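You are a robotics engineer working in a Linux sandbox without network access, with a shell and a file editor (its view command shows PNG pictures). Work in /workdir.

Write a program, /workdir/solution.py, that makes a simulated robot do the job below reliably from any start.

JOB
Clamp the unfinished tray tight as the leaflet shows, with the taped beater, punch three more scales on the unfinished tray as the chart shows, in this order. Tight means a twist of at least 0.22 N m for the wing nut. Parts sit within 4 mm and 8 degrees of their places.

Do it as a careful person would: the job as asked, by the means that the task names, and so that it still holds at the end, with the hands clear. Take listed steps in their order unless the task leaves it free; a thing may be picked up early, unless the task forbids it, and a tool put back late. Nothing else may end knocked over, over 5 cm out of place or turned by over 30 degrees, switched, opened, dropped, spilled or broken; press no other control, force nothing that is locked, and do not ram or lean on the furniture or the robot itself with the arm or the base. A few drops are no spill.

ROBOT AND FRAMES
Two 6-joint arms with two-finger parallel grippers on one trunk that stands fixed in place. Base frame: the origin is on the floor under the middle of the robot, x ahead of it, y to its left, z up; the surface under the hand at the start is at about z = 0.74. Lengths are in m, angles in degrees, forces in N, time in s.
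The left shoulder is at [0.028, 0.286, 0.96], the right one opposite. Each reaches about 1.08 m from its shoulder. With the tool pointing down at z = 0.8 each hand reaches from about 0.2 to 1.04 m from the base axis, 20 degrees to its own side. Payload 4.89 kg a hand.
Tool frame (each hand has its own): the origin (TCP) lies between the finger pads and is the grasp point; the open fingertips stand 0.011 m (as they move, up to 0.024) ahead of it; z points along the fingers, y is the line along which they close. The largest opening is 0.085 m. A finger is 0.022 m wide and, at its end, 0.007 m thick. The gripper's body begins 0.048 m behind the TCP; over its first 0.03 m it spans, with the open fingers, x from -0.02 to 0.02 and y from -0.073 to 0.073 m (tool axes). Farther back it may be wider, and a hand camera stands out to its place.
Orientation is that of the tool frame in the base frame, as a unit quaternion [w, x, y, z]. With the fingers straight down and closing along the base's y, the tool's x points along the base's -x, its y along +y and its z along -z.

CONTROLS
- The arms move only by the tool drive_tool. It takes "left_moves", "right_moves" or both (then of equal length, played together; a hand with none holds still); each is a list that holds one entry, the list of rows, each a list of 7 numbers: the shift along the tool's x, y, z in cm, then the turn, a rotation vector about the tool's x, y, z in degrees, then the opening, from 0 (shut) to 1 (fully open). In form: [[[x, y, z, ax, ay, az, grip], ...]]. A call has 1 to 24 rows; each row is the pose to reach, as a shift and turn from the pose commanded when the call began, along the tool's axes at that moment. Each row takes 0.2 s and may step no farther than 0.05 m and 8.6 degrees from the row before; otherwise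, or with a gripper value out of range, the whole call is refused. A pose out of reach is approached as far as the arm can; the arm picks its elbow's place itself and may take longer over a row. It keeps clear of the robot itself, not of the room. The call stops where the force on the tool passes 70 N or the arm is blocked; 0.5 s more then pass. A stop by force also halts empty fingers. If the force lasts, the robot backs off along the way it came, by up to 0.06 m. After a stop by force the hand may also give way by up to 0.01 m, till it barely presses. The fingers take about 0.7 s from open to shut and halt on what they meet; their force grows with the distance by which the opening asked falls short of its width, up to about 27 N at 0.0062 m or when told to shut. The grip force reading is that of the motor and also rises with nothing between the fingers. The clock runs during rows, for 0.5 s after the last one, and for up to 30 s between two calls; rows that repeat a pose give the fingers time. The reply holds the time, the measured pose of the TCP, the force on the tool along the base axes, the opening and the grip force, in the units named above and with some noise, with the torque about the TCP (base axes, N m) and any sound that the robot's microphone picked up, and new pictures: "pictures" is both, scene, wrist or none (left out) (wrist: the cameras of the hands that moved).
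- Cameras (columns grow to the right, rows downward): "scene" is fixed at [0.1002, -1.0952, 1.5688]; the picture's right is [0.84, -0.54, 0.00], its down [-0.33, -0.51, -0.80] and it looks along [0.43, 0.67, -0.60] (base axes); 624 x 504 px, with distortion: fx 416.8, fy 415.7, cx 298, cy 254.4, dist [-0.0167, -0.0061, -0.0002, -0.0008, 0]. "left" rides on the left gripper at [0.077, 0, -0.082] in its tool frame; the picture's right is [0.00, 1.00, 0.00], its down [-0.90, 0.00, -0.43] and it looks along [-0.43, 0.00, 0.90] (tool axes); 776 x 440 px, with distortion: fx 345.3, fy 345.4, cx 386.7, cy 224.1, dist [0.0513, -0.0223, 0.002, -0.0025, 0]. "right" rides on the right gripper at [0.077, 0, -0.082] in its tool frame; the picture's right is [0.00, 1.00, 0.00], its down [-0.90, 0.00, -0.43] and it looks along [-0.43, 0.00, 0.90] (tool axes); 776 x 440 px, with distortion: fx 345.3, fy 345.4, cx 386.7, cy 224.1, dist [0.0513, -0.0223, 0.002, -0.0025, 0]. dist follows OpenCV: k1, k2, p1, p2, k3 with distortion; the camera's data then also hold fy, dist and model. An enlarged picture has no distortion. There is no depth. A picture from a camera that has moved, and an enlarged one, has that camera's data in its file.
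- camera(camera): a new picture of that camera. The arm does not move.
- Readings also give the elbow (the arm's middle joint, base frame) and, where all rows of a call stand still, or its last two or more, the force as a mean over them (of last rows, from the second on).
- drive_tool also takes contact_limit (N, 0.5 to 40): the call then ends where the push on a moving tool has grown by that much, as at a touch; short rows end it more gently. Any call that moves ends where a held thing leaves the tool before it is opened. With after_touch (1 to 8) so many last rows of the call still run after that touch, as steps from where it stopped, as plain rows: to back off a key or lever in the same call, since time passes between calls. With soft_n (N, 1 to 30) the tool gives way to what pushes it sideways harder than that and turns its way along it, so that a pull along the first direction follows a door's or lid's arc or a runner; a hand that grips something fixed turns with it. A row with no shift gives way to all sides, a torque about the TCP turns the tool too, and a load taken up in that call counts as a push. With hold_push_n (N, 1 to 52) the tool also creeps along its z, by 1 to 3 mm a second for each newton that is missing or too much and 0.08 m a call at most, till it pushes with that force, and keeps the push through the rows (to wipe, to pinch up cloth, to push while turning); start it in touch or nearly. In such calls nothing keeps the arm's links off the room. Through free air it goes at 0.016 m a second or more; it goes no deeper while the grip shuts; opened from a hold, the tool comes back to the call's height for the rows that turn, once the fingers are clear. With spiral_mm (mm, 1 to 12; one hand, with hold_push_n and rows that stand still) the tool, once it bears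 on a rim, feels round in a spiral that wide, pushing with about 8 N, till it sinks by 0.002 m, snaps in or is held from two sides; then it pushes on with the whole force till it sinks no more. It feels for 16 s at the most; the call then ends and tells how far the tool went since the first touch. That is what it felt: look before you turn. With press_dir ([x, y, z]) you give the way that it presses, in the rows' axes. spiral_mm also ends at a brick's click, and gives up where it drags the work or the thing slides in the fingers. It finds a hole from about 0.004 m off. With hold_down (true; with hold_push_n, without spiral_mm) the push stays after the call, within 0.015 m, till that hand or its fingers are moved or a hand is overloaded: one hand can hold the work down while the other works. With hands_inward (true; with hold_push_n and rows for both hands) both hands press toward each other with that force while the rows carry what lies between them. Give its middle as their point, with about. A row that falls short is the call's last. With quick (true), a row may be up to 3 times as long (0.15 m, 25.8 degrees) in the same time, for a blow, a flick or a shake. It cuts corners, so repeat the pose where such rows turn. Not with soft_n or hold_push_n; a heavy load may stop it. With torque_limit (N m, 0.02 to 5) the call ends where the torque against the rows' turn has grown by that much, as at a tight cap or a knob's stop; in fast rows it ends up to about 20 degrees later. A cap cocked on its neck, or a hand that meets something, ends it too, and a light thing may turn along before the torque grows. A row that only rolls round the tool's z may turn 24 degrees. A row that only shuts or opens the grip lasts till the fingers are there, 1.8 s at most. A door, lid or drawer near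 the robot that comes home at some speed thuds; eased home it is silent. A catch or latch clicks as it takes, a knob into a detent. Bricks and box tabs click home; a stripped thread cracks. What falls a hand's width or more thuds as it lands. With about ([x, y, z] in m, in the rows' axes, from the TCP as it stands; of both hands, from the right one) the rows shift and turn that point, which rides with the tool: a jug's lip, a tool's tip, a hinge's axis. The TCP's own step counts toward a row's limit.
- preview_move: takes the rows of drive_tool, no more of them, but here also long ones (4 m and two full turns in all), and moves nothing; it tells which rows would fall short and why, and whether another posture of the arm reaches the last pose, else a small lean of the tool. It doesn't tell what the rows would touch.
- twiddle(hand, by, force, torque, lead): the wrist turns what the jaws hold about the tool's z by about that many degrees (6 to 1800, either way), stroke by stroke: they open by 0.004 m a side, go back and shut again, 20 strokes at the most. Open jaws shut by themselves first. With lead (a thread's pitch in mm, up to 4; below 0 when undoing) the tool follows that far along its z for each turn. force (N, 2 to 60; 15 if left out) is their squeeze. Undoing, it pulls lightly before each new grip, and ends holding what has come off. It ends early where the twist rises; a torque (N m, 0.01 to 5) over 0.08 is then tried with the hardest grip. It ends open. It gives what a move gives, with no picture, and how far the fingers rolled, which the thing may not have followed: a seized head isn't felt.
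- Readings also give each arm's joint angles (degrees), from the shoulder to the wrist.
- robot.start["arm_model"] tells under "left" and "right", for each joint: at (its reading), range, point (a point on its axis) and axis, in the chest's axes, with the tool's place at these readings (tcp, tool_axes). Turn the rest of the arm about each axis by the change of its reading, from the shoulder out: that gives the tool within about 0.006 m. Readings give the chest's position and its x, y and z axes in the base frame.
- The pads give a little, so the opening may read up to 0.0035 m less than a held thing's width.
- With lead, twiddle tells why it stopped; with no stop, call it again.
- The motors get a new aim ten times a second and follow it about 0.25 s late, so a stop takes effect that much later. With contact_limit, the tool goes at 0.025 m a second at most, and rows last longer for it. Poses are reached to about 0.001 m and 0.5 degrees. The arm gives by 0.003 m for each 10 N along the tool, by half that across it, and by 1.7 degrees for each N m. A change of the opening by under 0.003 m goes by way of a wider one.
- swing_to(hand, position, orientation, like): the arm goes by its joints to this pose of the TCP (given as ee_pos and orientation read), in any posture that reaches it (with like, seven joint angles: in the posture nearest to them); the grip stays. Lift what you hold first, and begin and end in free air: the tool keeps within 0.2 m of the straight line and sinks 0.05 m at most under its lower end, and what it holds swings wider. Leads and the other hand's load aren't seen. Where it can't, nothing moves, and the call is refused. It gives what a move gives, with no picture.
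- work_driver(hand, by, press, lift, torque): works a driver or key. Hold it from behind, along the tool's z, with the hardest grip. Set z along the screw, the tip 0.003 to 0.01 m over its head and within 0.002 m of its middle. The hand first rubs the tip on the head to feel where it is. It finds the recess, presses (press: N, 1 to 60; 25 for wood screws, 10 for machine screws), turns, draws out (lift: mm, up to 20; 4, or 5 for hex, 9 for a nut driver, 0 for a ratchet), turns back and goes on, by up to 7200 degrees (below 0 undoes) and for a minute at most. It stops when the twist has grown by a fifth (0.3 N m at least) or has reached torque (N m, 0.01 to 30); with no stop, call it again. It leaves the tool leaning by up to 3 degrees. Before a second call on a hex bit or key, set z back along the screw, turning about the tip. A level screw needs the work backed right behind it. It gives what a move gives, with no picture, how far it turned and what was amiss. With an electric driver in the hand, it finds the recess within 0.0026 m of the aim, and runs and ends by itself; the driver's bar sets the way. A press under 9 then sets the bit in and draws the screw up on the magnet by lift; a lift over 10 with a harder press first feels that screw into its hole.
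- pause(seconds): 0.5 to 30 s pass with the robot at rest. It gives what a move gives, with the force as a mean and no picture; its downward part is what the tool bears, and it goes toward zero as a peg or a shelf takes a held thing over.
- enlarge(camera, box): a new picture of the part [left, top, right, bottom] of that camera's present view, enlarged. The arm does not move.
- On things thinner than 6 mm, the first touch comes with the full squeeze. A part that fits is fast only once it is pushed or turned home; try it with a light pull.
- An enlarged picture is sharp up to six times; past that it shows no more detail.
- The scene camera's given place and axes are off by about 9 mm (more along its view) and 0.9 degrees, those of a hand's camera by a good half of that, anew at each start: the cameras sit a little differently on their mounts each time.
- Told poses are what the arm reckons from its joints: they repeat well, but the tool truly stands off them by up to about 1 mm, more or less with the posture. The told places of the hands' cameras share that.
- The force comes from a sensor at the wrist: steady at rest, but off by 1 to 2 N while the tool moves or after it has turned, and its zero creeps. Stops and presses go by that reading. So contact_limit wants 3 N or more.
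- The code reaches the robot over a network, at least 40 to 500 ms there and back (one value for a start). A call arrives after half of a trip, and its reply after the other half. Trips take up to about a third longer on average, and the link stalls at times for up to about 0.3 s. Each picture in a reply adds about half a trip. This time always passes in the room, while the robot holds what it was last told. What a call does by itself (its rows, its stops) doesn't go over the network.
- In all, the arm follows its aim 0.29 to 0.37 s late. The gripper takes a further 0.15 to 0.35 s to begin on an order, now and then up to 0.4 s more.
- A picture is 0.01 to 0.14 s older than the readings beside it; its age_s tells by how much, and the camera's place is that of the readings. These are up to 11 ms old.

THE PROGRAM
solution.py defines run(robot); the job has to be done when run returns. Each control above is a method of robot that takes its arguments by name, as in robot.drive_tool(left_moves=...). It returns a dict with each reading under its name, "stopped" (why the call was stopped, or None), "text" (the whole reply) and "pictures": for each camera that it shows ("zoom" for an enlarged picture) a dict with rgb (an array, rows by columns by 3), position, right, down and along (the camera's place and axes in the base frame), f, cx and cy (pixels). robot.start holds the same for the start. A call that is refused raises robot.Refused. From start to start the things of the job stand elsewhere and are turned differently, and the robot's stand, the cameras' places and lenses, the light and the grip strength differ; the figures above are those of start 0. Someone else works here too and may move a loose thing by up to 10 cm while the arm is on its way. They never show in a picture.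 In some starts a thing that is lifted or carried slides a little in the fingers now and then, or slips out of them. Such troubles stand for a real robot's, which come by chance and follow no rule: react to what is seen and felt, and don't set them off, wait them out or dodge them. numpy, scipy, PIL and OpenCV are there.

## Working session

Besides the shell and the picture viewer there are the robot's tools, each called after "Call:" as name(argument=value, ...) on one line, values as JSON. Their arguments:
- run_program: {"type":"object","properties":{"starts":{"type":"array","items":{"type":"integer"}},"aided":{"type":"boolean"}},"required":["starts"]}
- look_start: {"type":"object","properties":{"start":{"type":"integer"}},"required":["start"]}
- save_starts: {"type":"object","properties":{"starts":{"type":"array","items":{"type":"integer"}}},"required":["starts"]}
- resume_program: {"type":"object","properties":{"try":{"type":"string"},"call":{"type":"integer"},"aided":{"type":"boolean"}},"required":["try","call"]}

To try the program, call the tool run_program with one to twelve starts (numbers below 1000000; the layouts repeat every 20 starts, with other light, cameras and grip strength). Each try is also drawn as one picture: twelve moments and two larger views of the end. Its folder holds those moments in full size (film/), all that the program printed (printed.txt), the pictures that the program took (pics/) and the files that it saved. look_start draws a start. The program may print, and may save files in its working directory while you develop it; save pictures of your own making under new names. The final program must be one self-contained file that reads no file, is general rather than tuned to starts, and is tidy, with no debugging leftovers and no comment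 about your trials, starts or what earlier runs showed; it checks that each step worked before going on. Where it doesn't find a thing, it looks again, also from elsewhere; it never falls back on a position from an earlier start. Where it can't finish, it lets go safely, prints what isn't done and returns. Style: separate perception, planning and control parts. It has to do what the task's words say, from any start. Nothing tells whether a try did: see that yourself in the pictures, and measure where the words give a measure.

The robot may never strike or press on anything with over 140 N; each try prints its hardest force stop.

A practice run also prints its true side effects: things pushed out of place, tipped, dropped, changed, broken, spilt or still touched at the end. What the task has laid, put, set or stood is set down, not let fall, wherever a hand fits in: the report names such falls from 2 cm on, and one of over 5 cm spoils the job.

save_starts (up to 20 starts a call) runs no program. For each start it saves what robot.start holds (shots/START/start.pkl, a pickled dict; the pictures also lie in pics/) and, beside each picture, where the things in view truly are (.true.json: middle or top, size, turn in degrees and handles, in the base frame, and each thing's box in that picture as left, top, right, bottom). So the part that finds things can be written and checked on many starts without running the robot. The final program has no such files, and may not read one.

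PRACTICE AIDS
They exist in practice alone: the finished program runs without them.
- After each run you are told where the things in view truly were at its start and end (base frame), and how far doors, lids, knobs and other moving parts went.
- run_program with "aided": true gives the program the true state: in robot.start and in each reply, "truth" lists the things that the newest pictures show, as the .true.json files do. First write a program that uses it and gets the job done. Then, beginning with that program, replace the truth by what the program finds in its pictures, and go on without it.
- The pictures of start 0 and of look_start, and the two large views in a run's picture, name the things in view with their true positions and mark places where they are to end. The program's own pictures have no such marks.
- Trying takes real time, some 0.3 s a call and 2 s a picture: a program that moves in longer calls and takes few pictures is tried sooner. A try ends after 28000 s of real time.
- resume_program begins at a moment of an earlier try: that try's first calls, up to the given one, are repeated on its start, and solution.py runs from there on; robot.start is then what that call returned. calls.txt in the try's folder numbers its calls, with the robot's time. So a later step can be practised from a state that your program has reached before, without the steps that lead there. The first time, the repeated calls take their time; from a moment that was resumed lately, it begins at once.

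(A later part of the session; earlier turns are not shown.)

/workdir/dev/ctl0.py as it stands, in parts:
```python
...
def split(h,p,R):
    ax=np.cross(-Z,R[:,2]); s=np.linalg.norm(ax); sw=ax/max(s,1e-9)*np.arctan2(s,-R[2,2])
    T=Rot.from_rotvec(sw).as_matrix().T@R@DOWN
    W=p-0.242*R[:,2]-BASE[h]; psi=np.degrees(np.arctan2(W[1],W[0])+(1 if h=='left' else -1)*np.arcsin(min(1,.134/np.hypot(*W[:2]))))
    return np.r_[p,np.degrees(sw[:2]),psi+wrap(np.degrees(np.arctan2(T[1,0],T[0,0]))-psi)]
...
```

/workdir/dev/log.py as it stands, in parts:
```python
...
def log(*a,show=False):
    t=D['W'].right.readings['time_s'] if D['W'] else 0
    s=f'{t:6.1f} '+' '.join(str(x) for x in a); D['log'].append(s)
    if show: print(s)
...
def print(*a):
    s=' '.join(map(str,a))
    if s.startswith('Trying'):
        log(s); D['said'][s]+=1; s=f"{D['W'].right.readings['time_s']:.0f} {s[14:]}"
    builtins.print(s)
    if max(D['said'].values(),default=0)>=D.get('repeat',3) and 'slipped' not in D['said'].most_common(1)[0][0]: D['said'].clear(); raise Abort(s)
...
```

Call:
run_program(starts=[0,1,3,13,15,19,2,6,7,8,10,12], aided=true)

```text
start 0: the program ran to its end; ended at 1691 s after 1119 calls; force stops 0; side effects: none; picture: runs/043_start0/film.png
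truly, at the start (base frame, m): ring pad middle [0.689, -0.206, 0.747], turned -168.0 degrees; unfinished tray middle [0.705, -0.603, 0.761], turned 170.0 degrees; clamp strap middle [0.312, -0.109, 0.746], turned 55.0 degrees; clamp strap middle [0.43, -0.456, 0.746], turned -36.0 degrees; wing nut middle [0.288, -0.004, 0.753], turned -156.0 degrees; wing nut middle [0.29, -0.404, 0.753], turned -140.0 degrees; taped beater middle [0.53, 0.134, 0.755], turned -3.0 degrees; orange punch middle [0.639, 0.03, 0.796], turned 0.0 degrees
truly, at the end (base frame, m): ring pad middle [0.454, -0.129, 0.777], turned -168.0 degrees; unfinished tray middle [0.454, -0.126, 0.805], turned -90.0 degrees; clamp strap middle [0.456, 0.048, 0.831], turned 90.0 degrees; clamp strap middle [0.455, -0.308, 0.832], turned -91.0 degrees; wing nut middle [0.455, 0.049, 0.85], turned 34.0 degrees; wing nut middle [0.455, -0.309, 0.851], turned -142.0 degrees; taped beater middle [0.53, 0.134, 0.755], turned -3.0 degrees; orange punch middle [0.639, 0.03, 0.796], turned 0.0 degrees
clamp
EXC persist Trouble('it did not work in several tries')
1691.0 end calls 1119 cpu 59

start 1: the program ran to its end; ended at 972 s after 336 calls; force stops 0; side effects: none; picture: runs/043_start1/film.png
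truly, at the start (base frame, m): ring pad middle [0.687, -0.352, 0.747], turned 176.0 degrees; unfinished tray middle [0.623, -0.68, 0.761], turned -95.0 degrees; clamp strap middle [0.303, -0.113, 0.746], turned -155.0 degrees; clamp strap middle [0.292, -0.262, 0.746], turned -82.0 degrees; wing nut middle [0.34, 0.051, 0.753], turned 64.0 degrees; wing nut middle [0.279, -0.402, 0.753], turned -172.0 degrees; taped beater middle [0.594, 0.044, 0.755], turned -16.0 degrees; orange punch middle [0.639, -0.07, 0.796], turned 0.0 degrees
truly, at the end (base frame, m): ring pad middle [0.456, -0.231, 0.777], turned 175.0 degrees; unfinished tray middle [0.455, -0.229, 0.805], turned -89.0 degrees; clamp strap middle [0.456, -0.05, 0.832], turned -90.0 degrees; clamp strap middle [0.456, -0.409, 0.832], turned -90.0 degrees; wing nut middle [0.455, -0.051, 0.853], turned -72.0 degrees; wing nut middle [0.455, -0.409, 0.858], turned -14.0 degrees; taped beater middle [0.594, 0.044, 0.755], turned -16.0 degrees; orange punch middle [0.639, -0.07, 0.796], turned 0.0 degrees
clamp
EXC persist Trouble('it did not work in several tries')
 971.9 end calls 336 cpu 58

start 3: the program ran to its end; ended at 170 s after 65 calls; force stops 0; side effects: none; picture: runs/043_start3/film.png
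truly, at the start (base frame, m): ring pad middle [0.781, -0.31, 0.747], turned 35.0 degrees; unfinished tray middle [0.745, -0.667, 0.761], turned 164.0 degrees; clamp strap middle [0.495, -0.48, 0.746], turned 20.0 degrees; clamp strap middle [0.399, -0.279, 0.746], turned 11.0 degrees; wing nut middle [0.397, -0.091, 0.753], turned 86.0 degrees; wing nut middle [0.411, -0.418, 0.753], turned 104.0 degrees; taped beater middle [0.663, 0.093, 0.755], turned -4.0 degrees; orange punch middle [0.739, -0.02, 0.796], turned 0.0 degrees
truly, at the end (base frame, m): ring pad middle [0.556, -0.18, 0.777], turned 41.0 degrees; unfinished tray middle [0.745, -0.667, 0.761], turned 164.0 degrees; clamp strap middle [0.495, -0.48, 0.746], turned 20.0 degrees; clamp strap middle [0.399, -0.279, 0.746], turned 11.0 degrees; wing nut middle [0.554, -0.154, 0.788], turned 80.0 degrees; wing nut middle [0.411, -0.418, 0.753], turned 104.0 degrees; taped beater middle [0.663, 0.093, 0.755], turned -4.0 degrees; orange punch middle [0.739, -0.02, 0.796], turned 0.0 degrees
clamp
143 the nut slipped out of the fingers.
169 there is no way to take the nut.
169 there is no way to take the nut.
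169 there is no way to take the nut.
 169.4 ABORT
 169.4 end calls 65 cpu 61

start 13: the program ran to its end; ended at 1858 s after 1184 calls; force stops 0; side effects: none; picture: runs/043_start13/film.png
truly, at the start (base frame, m): ring pad middle [0.698, -0.252, 0.747], turned 85.0 degrees; unfinished tray middle [0.759, -0.577, 0.761], turned -81.0 degrees; clamp strap middle [0.283, -0.02, 0.746], turned 38.0 degrees; clamp strap middle [0.307, -0.37, 0.746], turned 32.0 degrees; wing nut middle [0.295, 0.118, 0.753], turned 107.0 degrees; wing nut middle [0.43, -0.437, 0.753], turned 95.0 degrees; taped beater middle [0.43, 0.19, 0.755], turned 178.0 degrees; orange punch middle [0.639, 0.03, 0.796], turned 0.0 degrees
truly, at the end (base frame, m): ring pad middle [0.455, -0.133, 0.777], turned 87.0 degrees; unfinished tray middle [0.455, -0.124, 0.807], turned -91.0 degrees; clamp strap middle [0.455, 0.048, 0.83], turned 90.0 degrees; clamp strap middle [0.454, -0.309, 0.835], turned 95.0 degrees; wing nut middle [0.455, 0.049, 0.85], turned -48.0 degrees; wing nut middle [0.455, -0.309, 0.855], turned -66.0 degrees; taped beater middle [0.43, 0.19, 0.755], turned 178.0 degrees; orange punch middle [0.639, 0.03, 0.796], turned 0.0 degrees
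clamp
EXC persist Trouble('it did not work in several tries')
1858.3 end calls 1184 cpu 62

start 15: the program ran to its end; ended at 2367 s after 1560 calls; force stops 0; side effects: none; picture: runs/043_start15/film.png
truly, at the start (base frame, m): ring pad middle [0.724, -0.178, 0.747], turned -34.0 degrees; unfinished tray middle [0.606, -0.655, 0.761], turned 80.0 degrees; clamp strap middle [0.353, 0.012, 0.746], turned 111.0 degrees; clamp strap middle [0.366, -0.421, 0.746], turned -88.0 degrees; wing nut middle [0.34, -0.217, 0.753], turned 131.0 degrees; wing nut middle [0.346, -0.302, 0.753], turned 109.0 degrees; taped beater middle [0.535, 0.145, 0.755], turned 4.0 degrees; orange punch middle [0.689, 0.03, 0.796], turned 0.0 degrees
truly, at the end (base frame, m): ring pad middle [0.505, -0.131, 0.777], turned -32.0 degrees; unfinished tray middle [0.505, -0.125, 0.805], turned -90.0 degrees; clamp strap middle [0.505, 0.048, 0.831], turned 91.0 degrees; clamp strap middle [0.505, -0.309, 0.833], turned -90.0 degrees; wing nut middle [0.505, 0.049, 0.85], turned -46.0 degrees; wing nut middle [0.505, -0.309, 0.852], turned 72.0 degrees; taped beater middle [0.535, 0.145, 0.755], turned 4.0 degrees; orange punch middle [0.689, 0.03, 0.796], turned 0.0 degrees
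clamp
EXC persist Trouble('it did not work in several tries')
2366.6 end calls 1560 cpu 56

start 19: the program ran to its end; ended at 2239 s after 1494 calls; force stops 0; side effects: none; picture: runs/043_start19/film.png
truly, at the start (base frame, m): ring pad middle [0.681, -0.113, 0.747], turned 81.0 degrees; unfinished tray middle [0.662, -0.554, 0.761], turned -57.0 degrees; clamp strap middle [0.298, -0.11, 0.746], turned 13.0 degrees; clamp strap middle [0.3, -0.286, 0.746], turned -101.0 degrees; wing nut middle [0.281, 0.14, 0.753], turned 16.0 degrees; wing nut middle [0.309, -0.389, 0.753], turned 135.0 degrees; taped beater middle [0.529, 0.193, 0.755], turned 1.0 degrees; orange punch middle [0.639, 0.08, 0.796], turned 0.0 degrees
truly, at the end (base frame, m): ring pad middle [0.454, -0.08, 0.777], turned 82.0 degrees; unfinished tray middle [0.455, -0.075, 0.805], turned -90.0 degrees; clamp strap middle [0.456, 0.099, 0.831], turned 91.0 degrees; clamp strap middle [0.455, -0.259, 0.833], turned -90.0 degrees; wing nut middle [0.455, 0.099, 0.85], turned 163.0 degrees; wing nut middle [0.455, -0.259, 0.852], turned 116.0 degrees; taped beater middle [0.529, 0.193, 0.755], turned 1.0 degrees; orange punch middle [0.639, 0.08, 0.796], turned 0.0 degrees
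clamp
284 the strap slipped out of the fingers.
EXC persist Trouble('it did not work in several tries')
2239.0 end calls 1494 cpu 65

start 2: the program ran to its end; ended at 217 s after 77 calls; force stops 0; side effects: none; picture: runs/043_start2/film.png
truly, at the start (base frame, m): ring pad middle [0.737, -0.149, 0.747], turned -91.0 degrees; unfinished tray middle [0.557, -0.542, 0.761], turned 91.0 degrees; clamp strap middle [0.375, -0.044, 0.746], turned -86.0 degrees; clamp strap middle [0.332, -0.238, 0.746], turned 92.0 degrees; wing nut middle [0.321, 0.199, 0.753], turned -148.0 degrees; wing nut middle [0.505, -0.337, 0.753], turned -8.0 degrees; taped beater middle [0.54, 0.183, 0.755], turned 167.0 degrees; orange punch middle [0.689, 0.08, 0.796], turned 0.0 degrees
truly, at the end (base frame, m): ring pad middle [0.505, -0.079, 0.777], turned -88.0 degrees; unfinished tray middle [0.508, -0.081, 0.805], turned -90.0 degrees; clamp strap middle [0.375, -0.044, 0.746], turned -86.0 degrees; clamp strap middle [0.332, -0.238, 0.746], turned 92.0 degrees; wing nut middle [0.321, 0.199, 0.753], turned -148.0 degrees; wing nut middle [0.505, -0.337, 0.753], turned -8.0 degrees; taped beater middle [0.54, 0.183, 0.755], turned 167.0 degrees; orange punch middle [0.689, 0.08, 0.796], turned 0.0 degrees
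punch
201 the beater lies otherwise than planned for.
210 the beater lies otherwise than planned for.
217 the beater lies otherwise than planned for.
 216.9 ABORT
 216.9 end calls 77 cpu 46

start 6: the program ran to its end; ended at 183 s after 69 calls; force stops 0; side effects: none; picture: runs/043_start6/film.png
truly, at the start (base frame, m): ring pad middle [0.611, -0.135, 0.747], turned -169.0 degrees; unfinished tray middle [0.606, -0.553, 0.761], turned -1.0 degrees; clamp strap middle [0.266, 0.054, 0.746], turned 89.0 degrees; clamp strap middle [0.256, -0.152, 0.746], turned -132.0 degrees; wing nut middle [0.241, 0.139, 0.753], turned -39.0 degrees; wing nut middle [0.36, -0.362, 0.753], turned -7.0 degrees; taped beater middle [0.392, 0.229, 0.755], turned -1.0 degrees; clamping leaflet middle [0.841, -0.055, 0.873], turned -92.0 degrees; orange punch middle [0.589, 0.08, 0.796], turned 0.0 degrees; light switch rocker middle [0.984, 0.0, 1.193], turned to 7.0 degrees (shut -7.0, open 7.0)
truly, at the end (base frame, m): ring pad middle [0.406, -0.079, 0.777], turned -171.0 degrees; unfinished tray middle [0.379, -0.071, 0.808], turned -95.0 degrees; clamp strap middle [0.266, 0.054, 0.746], turned 89.0 degrees; clamp strap middle [0.256, -0.152, 0.746], turned -132.0 degrees; wing nut middle [0.241, 0.139, 0.753], turned -39.0 degrees; wing nut middle [0.36, -0.362, 0.753], turned -7.0 degrees; taped beater middle [0.392, 0.229, 0.755], turned -1.0 degrees; orange punch middle [0.589, 0.08, 0.796], turned 0.0 degrees
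truly, parts that move: light switch rocker turns from -7 (shut) to 7 (open) degrees: 7 at the start, 7 to 7 on the way, 7 at the end
punch
165 the right hand fell short of its goal.
169 a move was refused: row 1 steps farther than a row can; nothing moved.
172 there is no clear way for the right hand.
180 there is no clear way for the right hand.
183 there is no clear way for the right hand.
 183.0 ABORT
 183.0 end calls 69 cpu 40

start 7: the program ran to its end; ended at 675 s after 291 calls; force stops 0; side effects: bench punch tipped; picture: runs/043_start7/film.png
truly, at the start (base frame, m): ring pad middle [0.677, -0.089, 0.747], turned -70.0 degrees; unfinished tray middle [0.629, -0.572, 0.761], turned -153.0 degrees; clamp strap middle [0.291, 0.023, 0.746], turned -90.0 degrees; clamp strap middle [0.281, -0.15, 0.746], turned -34.0 degrees; wing nut middle [0.296, 0.118, 0.753], turned 125.0 degrees; wing nut middle [0.373, -0.381, 0.753], turned 102.0 degrees; taped beater middle [0.521, 0.182, 0.755], turned -14.0 degrees; orange punch middle [0.639, 0.08, 0.796], turned 0.0 degrees
truly, at the end (base frame, m): ring pad middle [0.455, -0.079, 0.777], turned -69.0 degrees; unfinished tray middle [0.451, -0.08, 0.805], turned -86.0 degrees; clamp strap middle [0.291, 0.023, 0.746], turned -90.0 degrees; clamp strap middle [0.281, -0.15, 0.746], turned -34.0 degrees; wing nut middle [0.296, 0.118, 0.753], turned 125.0 degrees; wing nut middle [0.373, -0.381, 0.753], turned 102.0 degrees; taped beater middle [0.528, 0.202, 0.755], turned -14.0 degrees; orange punch middle [0.695, -0.027, 0.746], turned 45.0 degrees; clamping leaflet middle [0.925, -0.104, 0.873], turned -89.0 degrees
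truly, parts that move: light switch rocker turns from -7 (shut) to 7 (open) degrees: 7 at the start, 7 to 7 on the way, 7 at the end
punch
209 the beater lay badly.
343 the punch has slid in the fingers.
462 the punch is no longer where it was.
569 the punch does not go down into its place.
636 the punch is no longer where it was.
675 the punch is no longer where it was.
 675.1 ABORT
 675.1 end calls 291 cpu 66

start 8: the program ran to its end; ended at 687 s after 286 calls; force stops 1, the hardest at 70 N; side effects: bench punch tipped; bench beater on the floor; the machine was left at fault (fault bench tray); picture: runs/043_start8/film.png
truly, at the start (base frame, m): ring pad middle [0.694, -0.155, 0.747], turned -172.0 degrees; unfinished tray middle [0.729, -0.612, 0.761], turned -92.0 degrees; clamp strap middle [0.304, -0.046, 0.746], turned -41.0 degrees; clamp strap middle [0.349, -0.402, 0.746], turned -36.0 degrees; wing nut middle [0.294, 0.052, 0.753], turned 45.0 degrees; wing nut middle [0.454, -0.404, 0.753], turned 147.0 degrees; taped beater middle [0.524, 0.15, 0.755], turned -8.0 degrees; orange punch middle [0.639, 0.03, 0.796], turned 0.0 degrees; clamping leaflet middle [0.914, -0.184, 0.873], turned -90.0 degrees
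truly, at the end (base frame, m): ring pad middle [0.455, -0.129, 0.777], turned -171.0 degrees; unfinished tray middle [0.456, -0.134, 0.805], turned -89.0 degrees; clamp strap middle [0.304, -0.046, 0.746], turned -41.0 degrees; clamp strap middle [0.349, -0.403, 0.746], turned -36.0 degrees; wing nut middle [0.294, 0.052, 0.753], turned 45.0 degrees; wing nut middle [0.454, -0.404, 0.753], turned 147.0 degrees; taped beater middle [0.332, -0.216, 0.015], turned 31.0 degrees; orange punch middle [0.67, -0.108, 0.747], turned 76.0 degrees; clamping leaflet middle [0.915, -0.185, 0.873], turned -90.0 degrees
truly, parts that move: light switch rocker turns from -7 (shut) to 7 (open) degrees: 7 at the start, 7 to 7 on the way, 7 at the end
punch
133 the tray is no longer where it was.
443 the beater slipped out of the fingers.
513 the punch is no longer where it was.
541 the punch slipped out of the fingers.
655 the punch does not go down into its place.
687 there is no way to take the punch.
687 there is no way to take the punch.
687 there is no way to take the punch.
 687.0 ABORT
 687.0 end calls 286 cpu 70

start 10: the program ran to its end; ended at 256 s after 97 calls; force stops 0; side effects: none; picture: runs/043_start10/film.png
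truly, at the start (base frame, m): ring pad middle [0.688, -0.345, 0.747], turned -95.0 degrees; unfinished tray middle [0.75, -0.693, 0.761], turned -165.0 degrees; clamp strap middle [0.285, -0.216, 0.746], turned 39.0 degrees; clamp strap middle [0.284, -0.293, 0.746], turned -18.0 degrees; wing nut middle [0.309, -0.132, 0.753], turned 91.0 degrees; wing nut middle [0.372, -0.528, 0.753], turned 5.0 degrees; taped beater middle [0.477, 0.047, 0.755], turned -5.0 degrees; orange punch middle [0.639, -0.07, 0.796], turned 0.0 degrees
truly, at the end (base frame, m): ring pad middle [0.455, -0.23, 0.777], turned -97.0 degrees; unfinished tray middle [0.456, -0.226, 0.805], turned -91.0 degrees; clamp strap middle [0.285, -0.216, 0.746], turned 39.0 degrees; clamp strap middle [0.284, -0.293, 0.746], turned -18.0 degrees; wing nut middle [0.309, -0.132, 0.753], turned 91.0 degrees; wing nut middle [0.372, -0.528, 0.753], turned 5.0 degrees; taped beater middle [0.487, -0.097, 0.836], turned -105.0 degrees; orange punch middle [0.639, -0.07, 0.796], turned 0.0 degrees
punch
188 the beater slipped out of the fingers.
230 the beater is no longer where it was.
256 there is no way to take the beater.
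256 there is no way to take the beater.
256 there is no way to take the beater.
 256.1 ABORT
 256.1 end calls 97 cpu 72

start 12: the program ran to its end; ended at 155 s after 54 calls; force stops 0; side effects: none; picture: runs/043_start12/film.png
truly, at the start (base frame, m): ring pad middle [0.794, -0.092, 0.747], turned -71.0 degrees; unfinished tray middle [0.866, -0.556, 0.761], turned -145.0 degrees; clamp strap middle [0.409, -0.212, 0.746], turned 165.0 degrees; clamp strap middle [0.407, -0.107, 0.746], turned 129.0 degrees; wing nut middle [0.406, 0.024, 0.753], turned 84.0 degrees; wing nut middle [0.391, -0.301, 0.753], turned -14.0 degrees; taped beater middle [0.663, 0.21, 0.755], turned 1.0 degrees; orange punch middle [0.739, 0.08, 0.796], turned 0.0 degrees
truly, at the end (base frame, m): ring pad middle [0.811, -0.169, 0.747], turned -70.0 degrees; unfinished tray middle [0.866, -0.556, 0.761], turned -145.0 degrees; clamp strap middle [0.409, -0.212, 0.746], turned 165.0 degrees; clamp strap middle [0.407, -0.107, 0.746], turned 129.0 degrees; wing nut middle [0.406, 0.024, 0.753], turned 84.0 degrees; wing nut middle [0.391, -0.301, 0.753], turned -14.0 degrees; taped beater middle [0.663, 0.21, 0.755], turned 1.0 degrees; clamping leaflet middle [1.031, -0.069, 0.873], turned -90.0 degrees; orange punch middle [0.739, 0.08, 0.796], turned 0.0 degrees
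truly, parts that move: light switch rocker turns from -7 (shut) to 7 (open) degrees: 7 at the start, 7 to 7 on the way, 7 at the end
punch
110 the pad is no longer where it was.
140 the pad lies otherwise than planned for.
147 the pad lies otherwise than planned for.
154 the pad lies otherwise than planned for.
 154.3 ABORT
 154.3 end calls 54 cpu 48
```

```bash
cd /workdir; sed -n '/checkpoint start_nuts/,$p' runs/043_start0/log.txt | grep -v "call\|touch" | cut -c1-110 | head -60; grep -v "call\|touch\|roll" runs/043_start0/log.txt | sed -n '/take.*tray/,/lay_tray/p' | cut -c1-150
```

```text
 335.9 == checkpoint start_nuts 149
 345.1  nut 153 115.15146899029611 err[0.1 0.6 0.8] yaw0.0 tilt 0.0/0
 348.9   roll 124.9 w 0.0452 F [-5.8 -3.1 -4.4] T [ 0.65 -0.51  0.05]
 355.9   roll 125.0 w 0.0452 F [-8.8 -2.5 -6.2] T [ 0.91 -0.71  0.05]
 363.2   roll 125.0 w 0.0452 F [-12.1   4.6  -6. ] T [ 0.96 -0.66  0.06]
 371.0   roll 125.4 w 0.0452 F [-12.    6.5  -6.1] T [ 0.98 -0.69  0.05]
 378.9   roll 125.1 w 0.0452 F [-13.9   3.7  -5.9] T [ 0.94 -0.65  0.05]
 386.9   roll 125.5 w 0.0452 F [-15.5   4.5  -6.2] T [ 0.97 -0.63  0.04]
 395.2   roll 125.3 w 0.0452 F [-14.   3.  -6.] T [ 1.08 -0.65  0.03]
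 403.1   roll 125.5 w 0.0452 F [-16.    4.4  -5.6] T [ 1.02 -0.74  0.05]
 410.8   roll 125.6 w 0.0452 F [-14.7   4.3  -6.2] T [ 1.01 -0.63  0.04]
 418.5   roll 125.3 w 0.0452 F [-13.4   3.8  -6.5] T [ 0.99 -0.62  0.04]
 426.3   roll 125.5 w 0.0452 F [-15.9   5.   -5.7] T [ 0.92 -0.74  0.04]
 435.1   roll 125.4 w 0.0452 F [-15.9   4.2  -6. ] T [ 1.02 -0.67  0.05]
 438.3 run_down 179 True -22.5
 446.4  nut 183 59.76482276752935 err[ 0.3 -0.4  0.8] yaw0.5 tilt 0.0/0
 449.5   roll 90.1 w 0.0452 F [-3.5 -5.2 -2.1] T [ 0.3  -0.25  0.03]
 456.4   roll 90.5 w 0.0452 F [ -5.6 -12.2  -6.8] T [ 0.97 -0.86  0.07]
 463.8   roll 90.5 w 0.0452 F [ -5.4 -11.6  -6.2] T [ 0.93 -0.88  0.05]
 471.2   roll 90.4 w 0.0452 F [ -7.6 -14.7  -6.5] T [ 0.86 -0.89  0.06]
 478.6   roll 90.2 w 0.0452 F [ -8.2 -20.8  -5.7] T [ 0.81 -0.83  0.06]
 486.4   roll 90.4 w 0.0452 F [ -7.5 -20.5  -6.2] T [ 0.72 -0.83  0.08]
 494.7   roll 90.3 w 0.0452 F [ -5.7 -21.9  -6. ] T [ 0.77 -0.64  0.05]
 502.7   roll 90.4 w 0.0452 F [ -9.4 -22.3  -6.1] T [ 0.85 -0.78  0.06]
 511.0   roll 90.5 w 0.0452 F [ -6.7 -20.5  -6.4] T [ 0.77 -0.64  0.06]
 518.7   roll 90.3 w 0.0452 F [-10.1 -21.7  -6.5] T [ 0.83 -0.85  0.05]
 526.9   roll 90.5 w 0.0452 F [ -9.2 -22.9  -6.7] T [ 0.87 -0.76  0.05]
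 535.6   roll 90.3 w 0.0452 F [ -6.8 -20.6  -6.6] T [ 0.85 -0.67  0.07]
 543.5   roll 124.5 w 0.0456 F [-5.6 -3.5 -5.5] T [ 0.83 -0.7  -0.19]
 546.1 run_down 211 True -22.8
 553.9  nut 215 1.6483721174634525 err[ 0.1 -0.5  0.5] yaw-0.5 tilt 0.0/0
 556.7   roll 124.9 w 0.0452 F [-0.1  0.   0.1] T [-0.01  0.01  0.03]
 563.2   roll -147.6 w 0.0456 F [-1.7 -1.6 -2.3] T [ 0.4  -0.32 -0.28]
 566.0 run_down 221 True -22.8
 574.4  nut 225 107.38708019310354 err[-0.2  0.4  0.2] yaw0.2 tilt 0.0/0
 583.3   roll -110.4 w 0.03 F [-0.5 -0.9 -0.5] T [ 0.13 -0.05  0.22]
 584.5   roll -110.8 w 0.0292 F [ 0.4 -0.1 -0.2] T [0.02 0.06 0.16]
 585.8   roll -111.8 w 0.0296 F [-0.1 -0.1 -0.2] T [0.02 0.01 0.16]
 587.1   roll -112.7 w 0.03 F [-0.4  0.1  0. ] T [ 0.02 -0.02  0.23]
 588.2   roll -113.0 w 0.0296 F [-0.2  0.3  0.2] T [-0.06 -0.02  0.18]
 589.4   roll -113.5 w 0.0296 F [ 0.   0.  -0.2] T [-0.01  0.01  0.18]
 590.6   roll -114.1 w 0.03 F [-0.2 -0.3  0. ] T [ 0.04 -0.02  0.19]
 591.8   roll -114.5 w 0.0296 F [-0.3  0.3  0.1] T [-0.05 -0.03  0.17]
 593.0   roll -115.0 w 0.0296 F [-0.1  0.2  0.2] T [-0.02  0.    0.17]
 594.2   roll -115.6 w 0.03 F [-0.1 -0.4 -0.4] T [0.05 0.01 0.21]
 595.4   roll -116.1 w 0.03 F [-0.2  0.6 -0.1] T [-0.09 -0.01  0.21]
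 596.6   roll -116.5 w 0.03 F [-0.1 -0.2  0.2] T [0.02 0.01 0.2 ]
 597.8   roll -116.9 w 0.03 F [0.1 0.3 0.2] T [-0.02  0.01  0.2 ]
 599.0   roll -117.3 w 0.03 F [-0.3 -0.2 -0.4] T [ 0.01 -0.03  0.21]
 600.2   roll -117.7 w 0.03 F [-0.1 -0.3  0. ] T [ 0.05 -0.01  0.19]
 601.4   roll -118.2 w 0.03 F [ 0.3  0.5 -0.2] T [-0.07  0.05  0.2 ]
 602.6   roll -118.5 w 0.03 F [-0.1  0.   0.4] T [0.02 0.   0.21]
 603.7   roll -118.8 w 0.03 F [-0.1 -0.3  0. ] T [ 0.07 -0.01  0.21]
 604.9   roll -119.2 w 0.0304 F [-0.2  0.7 -0.6] T [-0.06 -0.02  0.22]
 606.0   roll -119.3 w 0.03 F [ 0.   0.4 -0.1] T [0.   0.02 0.21]
 607.1   roll -119.7 w 0.0304 F [-0.3  0.2 -0.1] T [ 0.08 -0.03  0.21]
 608.3   roll -120.1 w 0.0304 F [-0.2  1.2  0.2] T [-0.07 -0.02  0.21]
 609.5   roll -120.5 w 0.0304 F [ 0.1  0.  -0.4] T [0.08 0.02 0.23]
 610.6   roll -120.7 w 0.0304 F [-0.1  0.3  0.4] T [ 0.   -0.02  0.22]
 611.7   roll -120.9 w 0.0304 F [0.1 0.2 0.2] T [-0.01  0.02  0.22]
 158.6 take 66 tray (599.8,-694.5,769.4 y130.6 t123.1) w 0.006 cost 0 
 193.1  inspect 79 tray 1.25 (451.2,-130.9,784.0 y-88.6 t0.0) err[0.2 0.1 0. ] yaw0.4 tilt 0.0/0 
 193.1 put 79 (455.2,-130.1,784.0 y-90.0 t0.0) 
 223.6  inspect 91 tray 1.27 (454.8,-130.1,784.0 y-89.0 t0.0) err[ 0.8 -0.1  0. ] yaw0.0 tilt 0.0/0 
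 223.6 == checkpoint lay_tray 91
```

```bash
cd /workdir; sed -n '/checkpoint start_nuts/,$p' runs/043_start1/log.txt | grep -v "call\|touch" | cut -c1-110 | head -50; for s in 1 13 15 19; do grep "inspect.*tray" runs/043_start$s/log.txt | cut -c1-150; done
```

```text
 417.5 == checkpoint start_nuts 177
 426.8  nut 181 92.07402530275817 err[-0.1  0.1  0.8] yaw0.1 tilt 0.0/0
 431.1   roll 118.0 w 0.0452 F [ 8.1 -6.6 -1.3] T [0.98 1.32 0.2 ]
 434.8 run_down 185 True -15.5
 443.4  nut 189 103.74133904369035 err[-0.2  0.4  0.8] yaw0.4 tilt 0.0/0
 447.8   roll 76.8 w 0.0452 F [ 6.5 -7.1 -1.2] T [1.08 1.08 0.2 ]
 450.9 run_down 193 True -15.6
 464.6  nut 198 179.48971165748054 err[-0.5  0.2  0.4] yaw-0.5 tilt 0.0/0
 469.8   roll 165.7 w 0.0452 F [ 8.3 -9.  -1.5] T [1.38 1.42 0.16]
 472.9 run_down 202 True -16.0
 482.2  nut 206 68.20389910634067 err[-0.1  0.4  1. ] yaw0.2 tilt 0.0/0
 489.4   roll -157.6 w 0.0285 F [ 2.  -1.6 -0.6] T [0.26 0.32 0.08]
 495.0   roll 178.6 w 0.0285 F [ 1.2 -0.9 -1. ] T [0.25 0.32 0.07]
 500.7   roll 154.3 w 0.0285 F [ 2.1 -1.8 -0.6] T [0.28 0.33 0.08]
 506.3   roll 130.7 w 0.0285 F [ 1.9 -2.6  0.4] T [0.39 0.3  0.06]
 511.9   roll 106.3 w 0.0285 F [ 1.2 -1.8 -0.9] T [0.28 0.19 0.08]
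 517.6   roll 82.5 w 0.0285 F [ 1.6 -1.4  0.2] T [0.22 0.24 0.08]
 523.2   roll 58.5 w 0.0285 F [ 1.2 -1.4 -0.8] T [0.21 0.2  0.07]
 527.0 tighten 217 False
 540.5  nut 222 93.51751157693197 err[-0.2  0.2  1. ] yaw0.6 tilt 0.0/0
 547.8   roll -132.2 w 0.0285 F [ 2.4 -1.7  0.1] T [0.25 0.4  0.07]
 553.5   roll -156.1 w 0.0285 F [ 1.6 -2.6 -0.4] T [0.38 0.24 0.07]
 559.3   roll 179.8 w 0.0285 F [ 1.6 -1.7 -0.7] T [0.27 0.26 0.08]
 564.9   roll 156.0 w 0.0285 F [ 1.7 -1.7  0.2] T [0.25 0.28 0.08]
 570.6   roll 131.8 w 0.0285 F [ 2.2 -1.6 -0.2] T [0.25 0.33 0.08]
 576.2   roll 107.7 w 0.0285 F [ 2.1 -1.9 -0.4] T [0.29 0.32 0.07]
 581.9   roll 83.9 w 0.0285 F [ 0.8 -1.9 -0.5] T [0.3  0.16 0.06]
 587.5   roll 59.7 w 0.0285 F [ 1.3 -0.7 -0.1] T [0.12 0.21 0.07]
 591.3 tighten 234 False
 603.9  nut 239 94.49510305155187 err[-0.1 -0.2  2. ] yaw-0.5 tilt 0.0/0
 611.0   roll -131.7 w 0.0285 F [ 1.9 -1.1  0. ] T [0.17 0.3  0.09]
 616.7   roll -155.5 w 0.0285 F [ 0.4 -1.  -0.5] T [0.25 0.4  0.07]
 622.3   roll -179.8 w 0.028 F [ 1.6 -1.5 -0.2] T [0.3  0.29 0.07]
 628.0   roll 156.6 w 0.0285 F [ 1.2 -2.2 -0.3] T [0.32 0.21 0.06]
 633.6   roll 132.4 w 0.0285 F [ 2.  -2.4 -1. ] T [0.33 0.31 0.1 ]
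 639.3   roll 108.4 w 0.0285 F [ 1.6 -1.2  0. ] T [0.2  0.25 0.07]
 645.0   roll 84.4 w 0.0285 F [ 0.9 -2.2 -0.4] T [0.31 0.17 0.07]
 650.6   roll 60.3 w 0.0285 F [ 1.2 -0.6 -0.1] T [0.08 0.2  0.05]
 654.4 tighten 251 False
 667.3  nut 256 95.44975579602126 err[-0.2 -0.2  2. ] yaw0.5 tilt 0.0/0
 674.4   roll -130.2 w 0.0285 F [ 1.5 -2.4 -0.9] T [0.36 0.25 0.08]
 680.0   roll -154.5 w 0.0285 F [ 2.  -1.2  0.2] T [0.22 0.33 0.09]
 685.7   roll -178.5 w 0.0285 F [ 1.3 -1.2 -1.1] T [0.32 0.36 0.06]
 691.3   roll 157.6 w 0.0285 F [ 1.7 -1.4  0.4] T [0.2  0.29 0.09]
 697.0   roll 133.8 w 0.0285 F [ 1.9 -2.3 -0.9] T [0.35 0.29 0.08]
 702.7   roll 109.5 w 0.0285 F [ 1.3 -1.7 -0.3] T [0.26 0.18 0.08]
 708.4   roll 85.7 w 0.0285 F [ 1.8 -1.5  0.2] T [0.23 0.28 0.07]
 714.0   roll 61.6 w 0.0285 F [ 1.2 -1.3  0.5] T [0.17 0.21 0.06]
 717.8 tighten 268 False
 731.2  nut 273 96.76961702496787 err[ 0.  -0.7  3. ] yaw0.8 tilt 0.0/0
 262.7  inspect 107 tray 1.15 (454.4,-225.4,784.0 y-87.8 t0.0) err[-0.6 -0.4  0. ] yaw0.2 tilt 0.0/0 
 293.9  inspect 119 tray 1.31 (454.5,-229.3,784.0 y-88.1 t0.0) err[-0.5 -0.3  0. ] yaw0.9 tilt 0.0/0 
 199.9  inspect 79 tray 1.29 (458.5,-129.2,784.0 y-89.5 t0.0) err[-0.5  0.8  0. ] yaw0.5 tilt 0.0/0 
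 230.6  inspect 91 tray 1.25 (455.7,-128.3,784.0 y-89.6 t0.0) err[-0.3  0.7  0. ] yaw0.4 tilt 0.0/0 
 192.3  inspect 68 tray 1.19 (500.8,-130.1,784.0 y-88.5 t0.0) err[ 0.8 -0.1  0. ] yaw0.5 tilt 0.0/0 
 226.6  inspect 80 tray 1.16 (505.1,-130.7,784.0 y-88.5 t0.0) err[1.1 0.3 0. ] yaw0.5 tilt 0.0/0 
 206.9  inspect 77 tray 1.16 (460.9,-80.7,784.0 y-90.2 t0.0) err[ 0.9 -0.7  0. ] yaw0.8 tilt 0.0/0 
 238.7  inspect 89 tray 1.16 (457.0,-80.4,784.0 y-90.1 t0.0) err[ 1.  -0.4  0. ] yaw-0.1 tilt 0.0/0 
```

```bash
cd /workdir; sed -n '/checkpoint start_nuts/,$p' runs/043_start1/log.txt | grep "call" | head -3; for s in 0 13 15; do echo S$s; sed -n '/checkpoint start_nuts/,$p' runs/043_start$s/log.txt | grep -v "call\|touch" | awk '/ nut /{c=0} !/roll/{print; next} {c++; if (c%45==1) print}' | cut -c1-100 | sed -n '8,42p'; done
```

```text
 466.7    call 200 ['torque_limit'] stopped in row 7 (right hand): the torque grew by the amount asked; the commanded pose is now the measured one 
 971.9 EXC Traceback (most recent call last):
 971.9 end calls 336 cpu 58
S0
 553.9  nut 215 1.6483721174634525 err[ 0.1 -0.5  0.5] yaw-0.5 tilt 0.0/0
 556.7   roll 124.9 w 0.0452 F [-0.1  0.   0.1] T [-0.01  0.01  0.03]
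 566.0 run_down 221 True -22.8
 574.4  nut 225 107.38708019310354 err[-0.2  0.4  0.2] yaw0.2 tilt 0.0/0
 583.3   roll -110.4 w 0.03 F [-0.5 -0.9 -0.5] T [ 0.13 -0.05  0.22]
 635.4   roll -125.6 w 0.0304 F [0.  0.  0.2] T [ 0.01 -0.03  0.24]
 685.3   roll -133.2 w 0.0304 F [-0.3 -0.1 -0.2] T [-0.01 -0.06  0.25]
 732.0 tighten 341 False
 742.0  nut 345 74.61660719286309 err[-0.3  0.7  0.2] yaw0.5 tilt 0.0/0
 747.8   roll -136.7 w 0.0304 F [-0.3  0.1 -0.6] T [ 0.06 -0.15  0.27]
 797.4   roll -142.9 w 0.0308 F [0.3 0.6 0.4] T [-0.08  0.01  0.26]
 847.2   roll -148.2 w 0.0308 F [-0.2 -0.3  0.1] T [ 0.05 -0.06  0.27]
 882.5 tighten 457 False
 892.7  nut 461 61.8676640267608 err[-0.   0.3  0.2] yaw0.7 tilt 0.0/1
 898.3   roll -149.3 w 0.03 F [-0.6 -1.  -1.1] T [ 0.14 -0.07  0.24]
 947.9   roll -154.2 w 0.0304 F [-1.2 -0.4  1.1] T [ 0.02 -0.05  0.28]
1000.6 tighten 533 False
1012.5  nut 538 53.967819978926265 err[-0.   0.4  0.2] yaw0.8 tilt 0.0/1
1018.4   roll -157.4 w 0.0304 F [-0.4 -0.3 -0.8] T [ 0.02 -0.12  0.26]
1068.2   roll -161.6 w 0.0308 F [0.1 0.1 0.2] T [-0.03 -0.03  0.27]
1118.0   roll -165.2 w 0.0308 F [ 0.1 -0.3  0. ] T [ 0.08 -0.01  0.25]
1158.8 tighten 667 False
1169.0  nut 671 44.48316099024923 err[-0.1  0.2  0.2] yaw0.3 tilt 0.0/1
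1174.8   roll -167.0 w 0.0304 F [-0.2 -0.4 -0.9] T [ 0.06 -0.09  0.26]
1224.2   roll -170.6 w 0.03 F [0.  0.7 0.1] T [ 0.02 -0.06  0.34]
1274.0   roll -174.2 w 0.03 F [0.4 0.  0. ] T [0.   0.05 0.26]
1305.1 tighten 791 False
1315.7  nut 795 35.41741309101719 err[-0.2  0.2  1.2] yaw0.3 tilt 0.0/1
1322.0   roll -176.2 w 0.0308 F [ 0.  -0.7 -0.8] T [ 0.11 -0.06  0.28]
1369.8   roll -178.4 w 0.03 F [ 0.1 -0.3  0.4] T [0.   0.03 0.32]
1418.1   roll 178.6 w 0.0304 F [0.1 0.5 0.3] T [-0.07 -0.01  0.29]
1439.0 tighten 906 False
1450.0  nut 910 28.551046067821943 err[0.  0.5 1.2] yaw-0.6 tilt 0.0/1
1455.8   roll 177.9 w 0.0304 F [-0.6 -1.1 -0.3] T [ 0.15 -0.07  0.26]
1505.5   roll 175.9 w 0.03 F [-0.2  0.2 -0.2] T [-0.04 -0.08  0.27]
S13
 472.0  nut 192 133.76538851790121 err[-0.3  0.   0.5] yaw0.7 tilt 0.0/0
 476.1   roll 124.7 w 0.0454 F [ 4.  -0.4  7.8] T [-0.03  0.69  0.1 ]
 516.4 run_down 206 True -22.9
 524.6  nut 210 58.063422758059936 err[-0.3  0.2  0.1] yaw-0.0 tilt 0.0/0
 531.5   roll -160.5 w 0.0288 F [ 0.4 -0.8  1.2] T [0.1  0.07 0.16]
 599.5   roll 126.6 w 0.0299 F [-0.3 -0.2  0.5] T [ 0.01 -0.04  0.22]
 634.9 tighten 287 False
 647.4  nut 292 145.6960594926068 err[-0.6 -0.3  1.1] yaw-0.4 tilt 0.0/0
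 652.7   roll -63.5 w 0.0295 F [0.6 0.3 0. ] T [-0.07  0.08  0.23]
 703.9   roll -75.7 w 0.0299 F [0.1 0.2 0.2] T [-0.01 -0.01  0.2 ]
 787.2 tighten 376 False
 798.6  nut 381 126.94771091186817 err[-0.5 -0.2  1.1] yaw-0.1 tilt 0.0/0
 804.1   roll -83.1 w 0.0299 F [ 0.6 -0.3  1.2] T [0.02 0.09 0.22]
 857.8   roll -91.1 w 0.0302 F [ 0.9 -0.1  0.1] T [-0.02  0.06  0.26]
 908.9   roll -93.9 w 0.031 F [ 0.  -0.3  0.4] T [ 0.04 -0.02  0.28]
 958.9   roll -94.0 w 0.031 F [ 0.1 -0.1  0.2] T [0.04 0.05 0.29]
1008.4   roll -94.0 w 0.031 F [0.1 0.3 0.6] T [-0.09 -0.03  0.28]
1033.1 tighten 585 False
1040.0  nut 589 117.15505425935501 err[-0.7 -0.   1.1] yaw0.1 tilt 0.0/1
1045.6   roll -92.9 w 0.0299 F [ 0.  -0.7  0.3] T [0.07 0.03 0.24]
1096.2   roll -97.8 w 0.0313 F [-0.2  1.2  1.3] T [0.06 0.01 0.35]
1152.5 tighten 650 False
1164.2  nut 655 117.03225739661585 err[-0.7  0.   1.1] yaw-0.1 tilt 0.0/1
1169.8   roll -92.9 w 0.0299 F [ 0.9 -0.1  0.4] T [0.08 0.05 0.27]
1219.7   roll -92.8 w 0.0295 F [0.  0.1 0.2] T [0.   0.   0.27]
1269.8   roll -93.0 w 0.0299 F [ 0.4 -0.2  0.5] T [0.03 0.08 0.28]
1320.2   roll -93.0 w 0.0299 F [-0.1 -0.6  0.4] T [ 0.09 -0.01  0.26]
1369.8   roll -93.0 w 0.0299 F [ 0.2 -0.2  0.5] T [-0.03 -0.04  0.29]
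1383.3 tighten 849 False
1390.2  nut 853 117.14731579651007 err[-0.8  0.1  1.1] yaw0.1 tilt 0.0/1
1396.0   roll -93.1 w 0.0299 F [-0.2 -0.3  0.6] T [ 0.01 -0.02  0.25]
1445.2   roll -93.8 w 0.0302 F [ 0.4  0.  -0.2] T [0.   0.04 0.28]
1505.2 tighten 917 False
1516.7  nut 922 117.00905063600283 err[-0.6  0.1  1.1] yaw-0.1 tilt 0.0/1
1522.3   roll -93.1 w 0.0299 F [0.3 0.  0.7] T [0.02 0.08 0.3 ]
S15
 529.8  nut 191 125.01631094444383 err[0.8 0.1 0.8] yaw-0.5 tilt 0.0/0
 534.2   roll 121.5 w 0.0452 F [ 0.4 -3.9  2.6] T [1.14 0.06 0.04]
 571.5 run_down 203 True -22.0
 583.1  nut 207 159.92895278270584 err[0.7 0.5 1. ] yaw0.4 tilt 0.0/0
 590.3   roll -62.5 w 0.0284 F [-0.7 -0.3 -0.1] T [ 0.04 -0.1   0.03]
 670.8   roll 178.7 w 0.0304 F [ 0.8 -0.2  0.4] T [0.02 0.08 0.18]
 728.0   roll 168.7 w 0.0304 F [-0.2 -0.1  0.2] T [-0.02 -0.04  0.23]
 779.3 tighten 340 False
 791.8  nut 344 15.607604579288449 err[0.9 0.2 2. ] yaw-0.9 tilt 0.0/0
 797.5   roll 162.8 w 0.0295 F [ 0.5 -1.1  0. ] T [0.12 0.02 0.19]
 853.3   roll 154.6 w 0.0304 F [-0.1 -0.3  0.2] T [ 0.03 -0.06  0.23]
 910.7 tighten 437 False
 924.1  nut 441 1.4448932714100806 err[0.6 0.3 2. ] yaw-1.1 tilt 0.0/1
 929.7   roll 148.8 w 0.0295 F [ 0.  -1.1  0.1] T [ 0.13 -0.04  0.2 ]
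 986.0   roll 141.7 w 0.0304 F [-0.2 -0.2 -0.3] T [ 0.02 -0.01  0.22]
1025.9 tighten 520 False
1038.3  nut 524 171.38852596362457 err[0.2 0.3 2. ] yaw-1.2 tilt 0.0/1
1043.9   roll -41.2 w 0.0301 F [ 0.7 -0.8  0. ] T [0.08 0.04 0.18]
1099.5   roll -47.4 w 0.0304 F [ 0.5 -0.4 -0.6] T [0.03 0.06 0.22]
1154.4   roll -52.2 w 0.0304 F [-0.5 -0.3  0.4] T [ 0.01 -0.06  0.22]
1209.3   roll -56.6 w 0.0304 F [ 0.2 -0.4  0.2] T [0.03 0.05 0.23]
1264.0   roll -60.6 w 0.0308 F [0.5 0.  0.1] T [0.   0.07 0.24]
1318.6   roll -64.2 w 0.0308 F [0.3 0.2 0.4] T [-0.03 -0.01  0.23]
1345.7 tighten 773 False
1354.5  nut 777 148.472250698658 err[0.5 0.1 2. ] yaw-1.1 tilt 0.0/1
1360.2   roll -64.6 w 0.0301 F [-0.3 -0.4 -0.4] T [ 0.14 -0.09  0.2 ]
1415.9   roll -69.3 w 0.0308 F [ 0.3  0.7 -0.1] T [-0.11  0.01  0.24]
1471.0   roll -72.9 w 0.0308 F [ 0.6 -0.1  0.2] T [0.   0.08 0.22]
1525.9   roll -75.9 w 0.0308 F [ 0.2 -0.3  0.7] T [ 0.02 -0.01  0.24]
1580.9   roll -78.5 w 0.0308 F [-0.3 -0.4  0.5] T [ 0.02 -0.07  0.25]
1624.0 tighten 983 False
1632.9  nut 987 134.84201331724665 err[ 0.5 -0.3  2. ] yaw-0.7 tilt 0.0/1
1638.6   roll -78.2 w 0.0301 F [-0.1 -1.1  0.9] T [0.12 0.04 0.18]
1693.2   roll -81.9 w 0.0308 F [0.3 0.5 0.5] T [-0.08  0.06  0.25]
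1747.3   roll -84.5 w 0.0308 F [-0.4 -0.1 -0.2] T [-0.02 -0.08  0.25]
```

View /workdir/runs/043_start13/film.png

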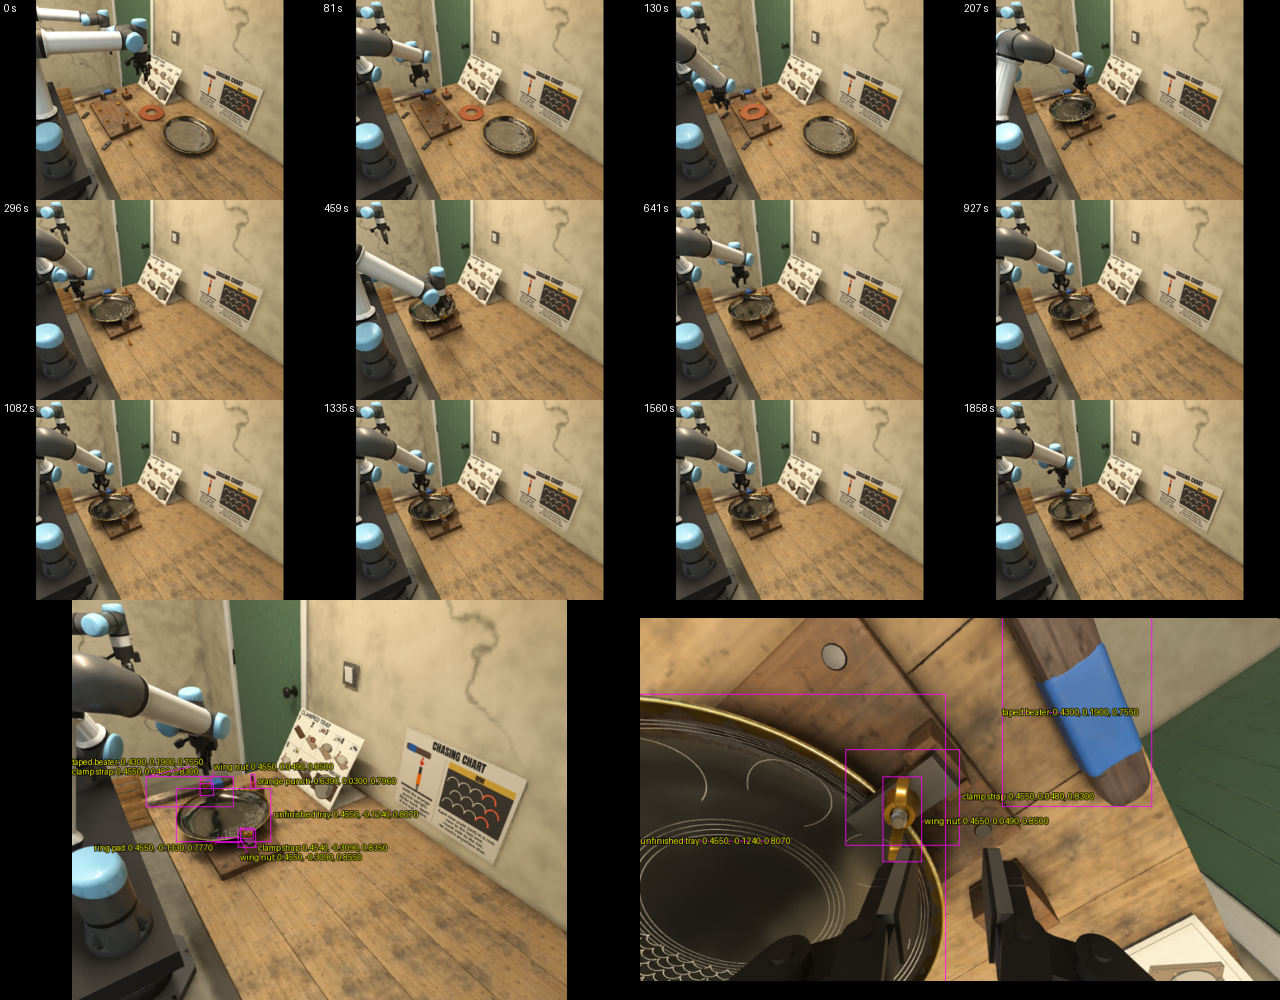

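```bash
cd /workdir/dev; export OMP_NUM_THREADS=1; python - <<'E'
import pickle,numpy as np
for s in(0,19,13):
    d=pickle.load(open(f'../runs/043_start{s}/views.pkl','rb')); L=open(f'../runs/043_start{s}/log.txt').readlines()
    print(s,[l.split()[1:] for l in L if 'run_down' in l])
    for l in L:
        if '  nut ' in l:
            n=int(l.split()[2]); print(l.split()[0],n,[(t['name'].split()[-1],np.round(np.array(t['centre'][1:])*1000).astype(int).tolist(),t['yaw']) for t in d[n]['truth'] if t['name'].split()[-1] in('tray','nut','pad')])
E
grep -n "clamp\|def assem" par0.py | head; ls ../runs | grep "^01[3-7]\|^036" | head -30
```

```text
0 [['run_down', '179', 'True', '-22.5'], ['run_down', '211', 'True', '-22.8'], ['run_down', '221', 'True', '-22.8']]
013_start8
014_start8
015_start8
016_start8
017_start8
036_start8Traceback (most recent call last):
  File "<stdin>", line 7, in <module>
KeyError: 153
```

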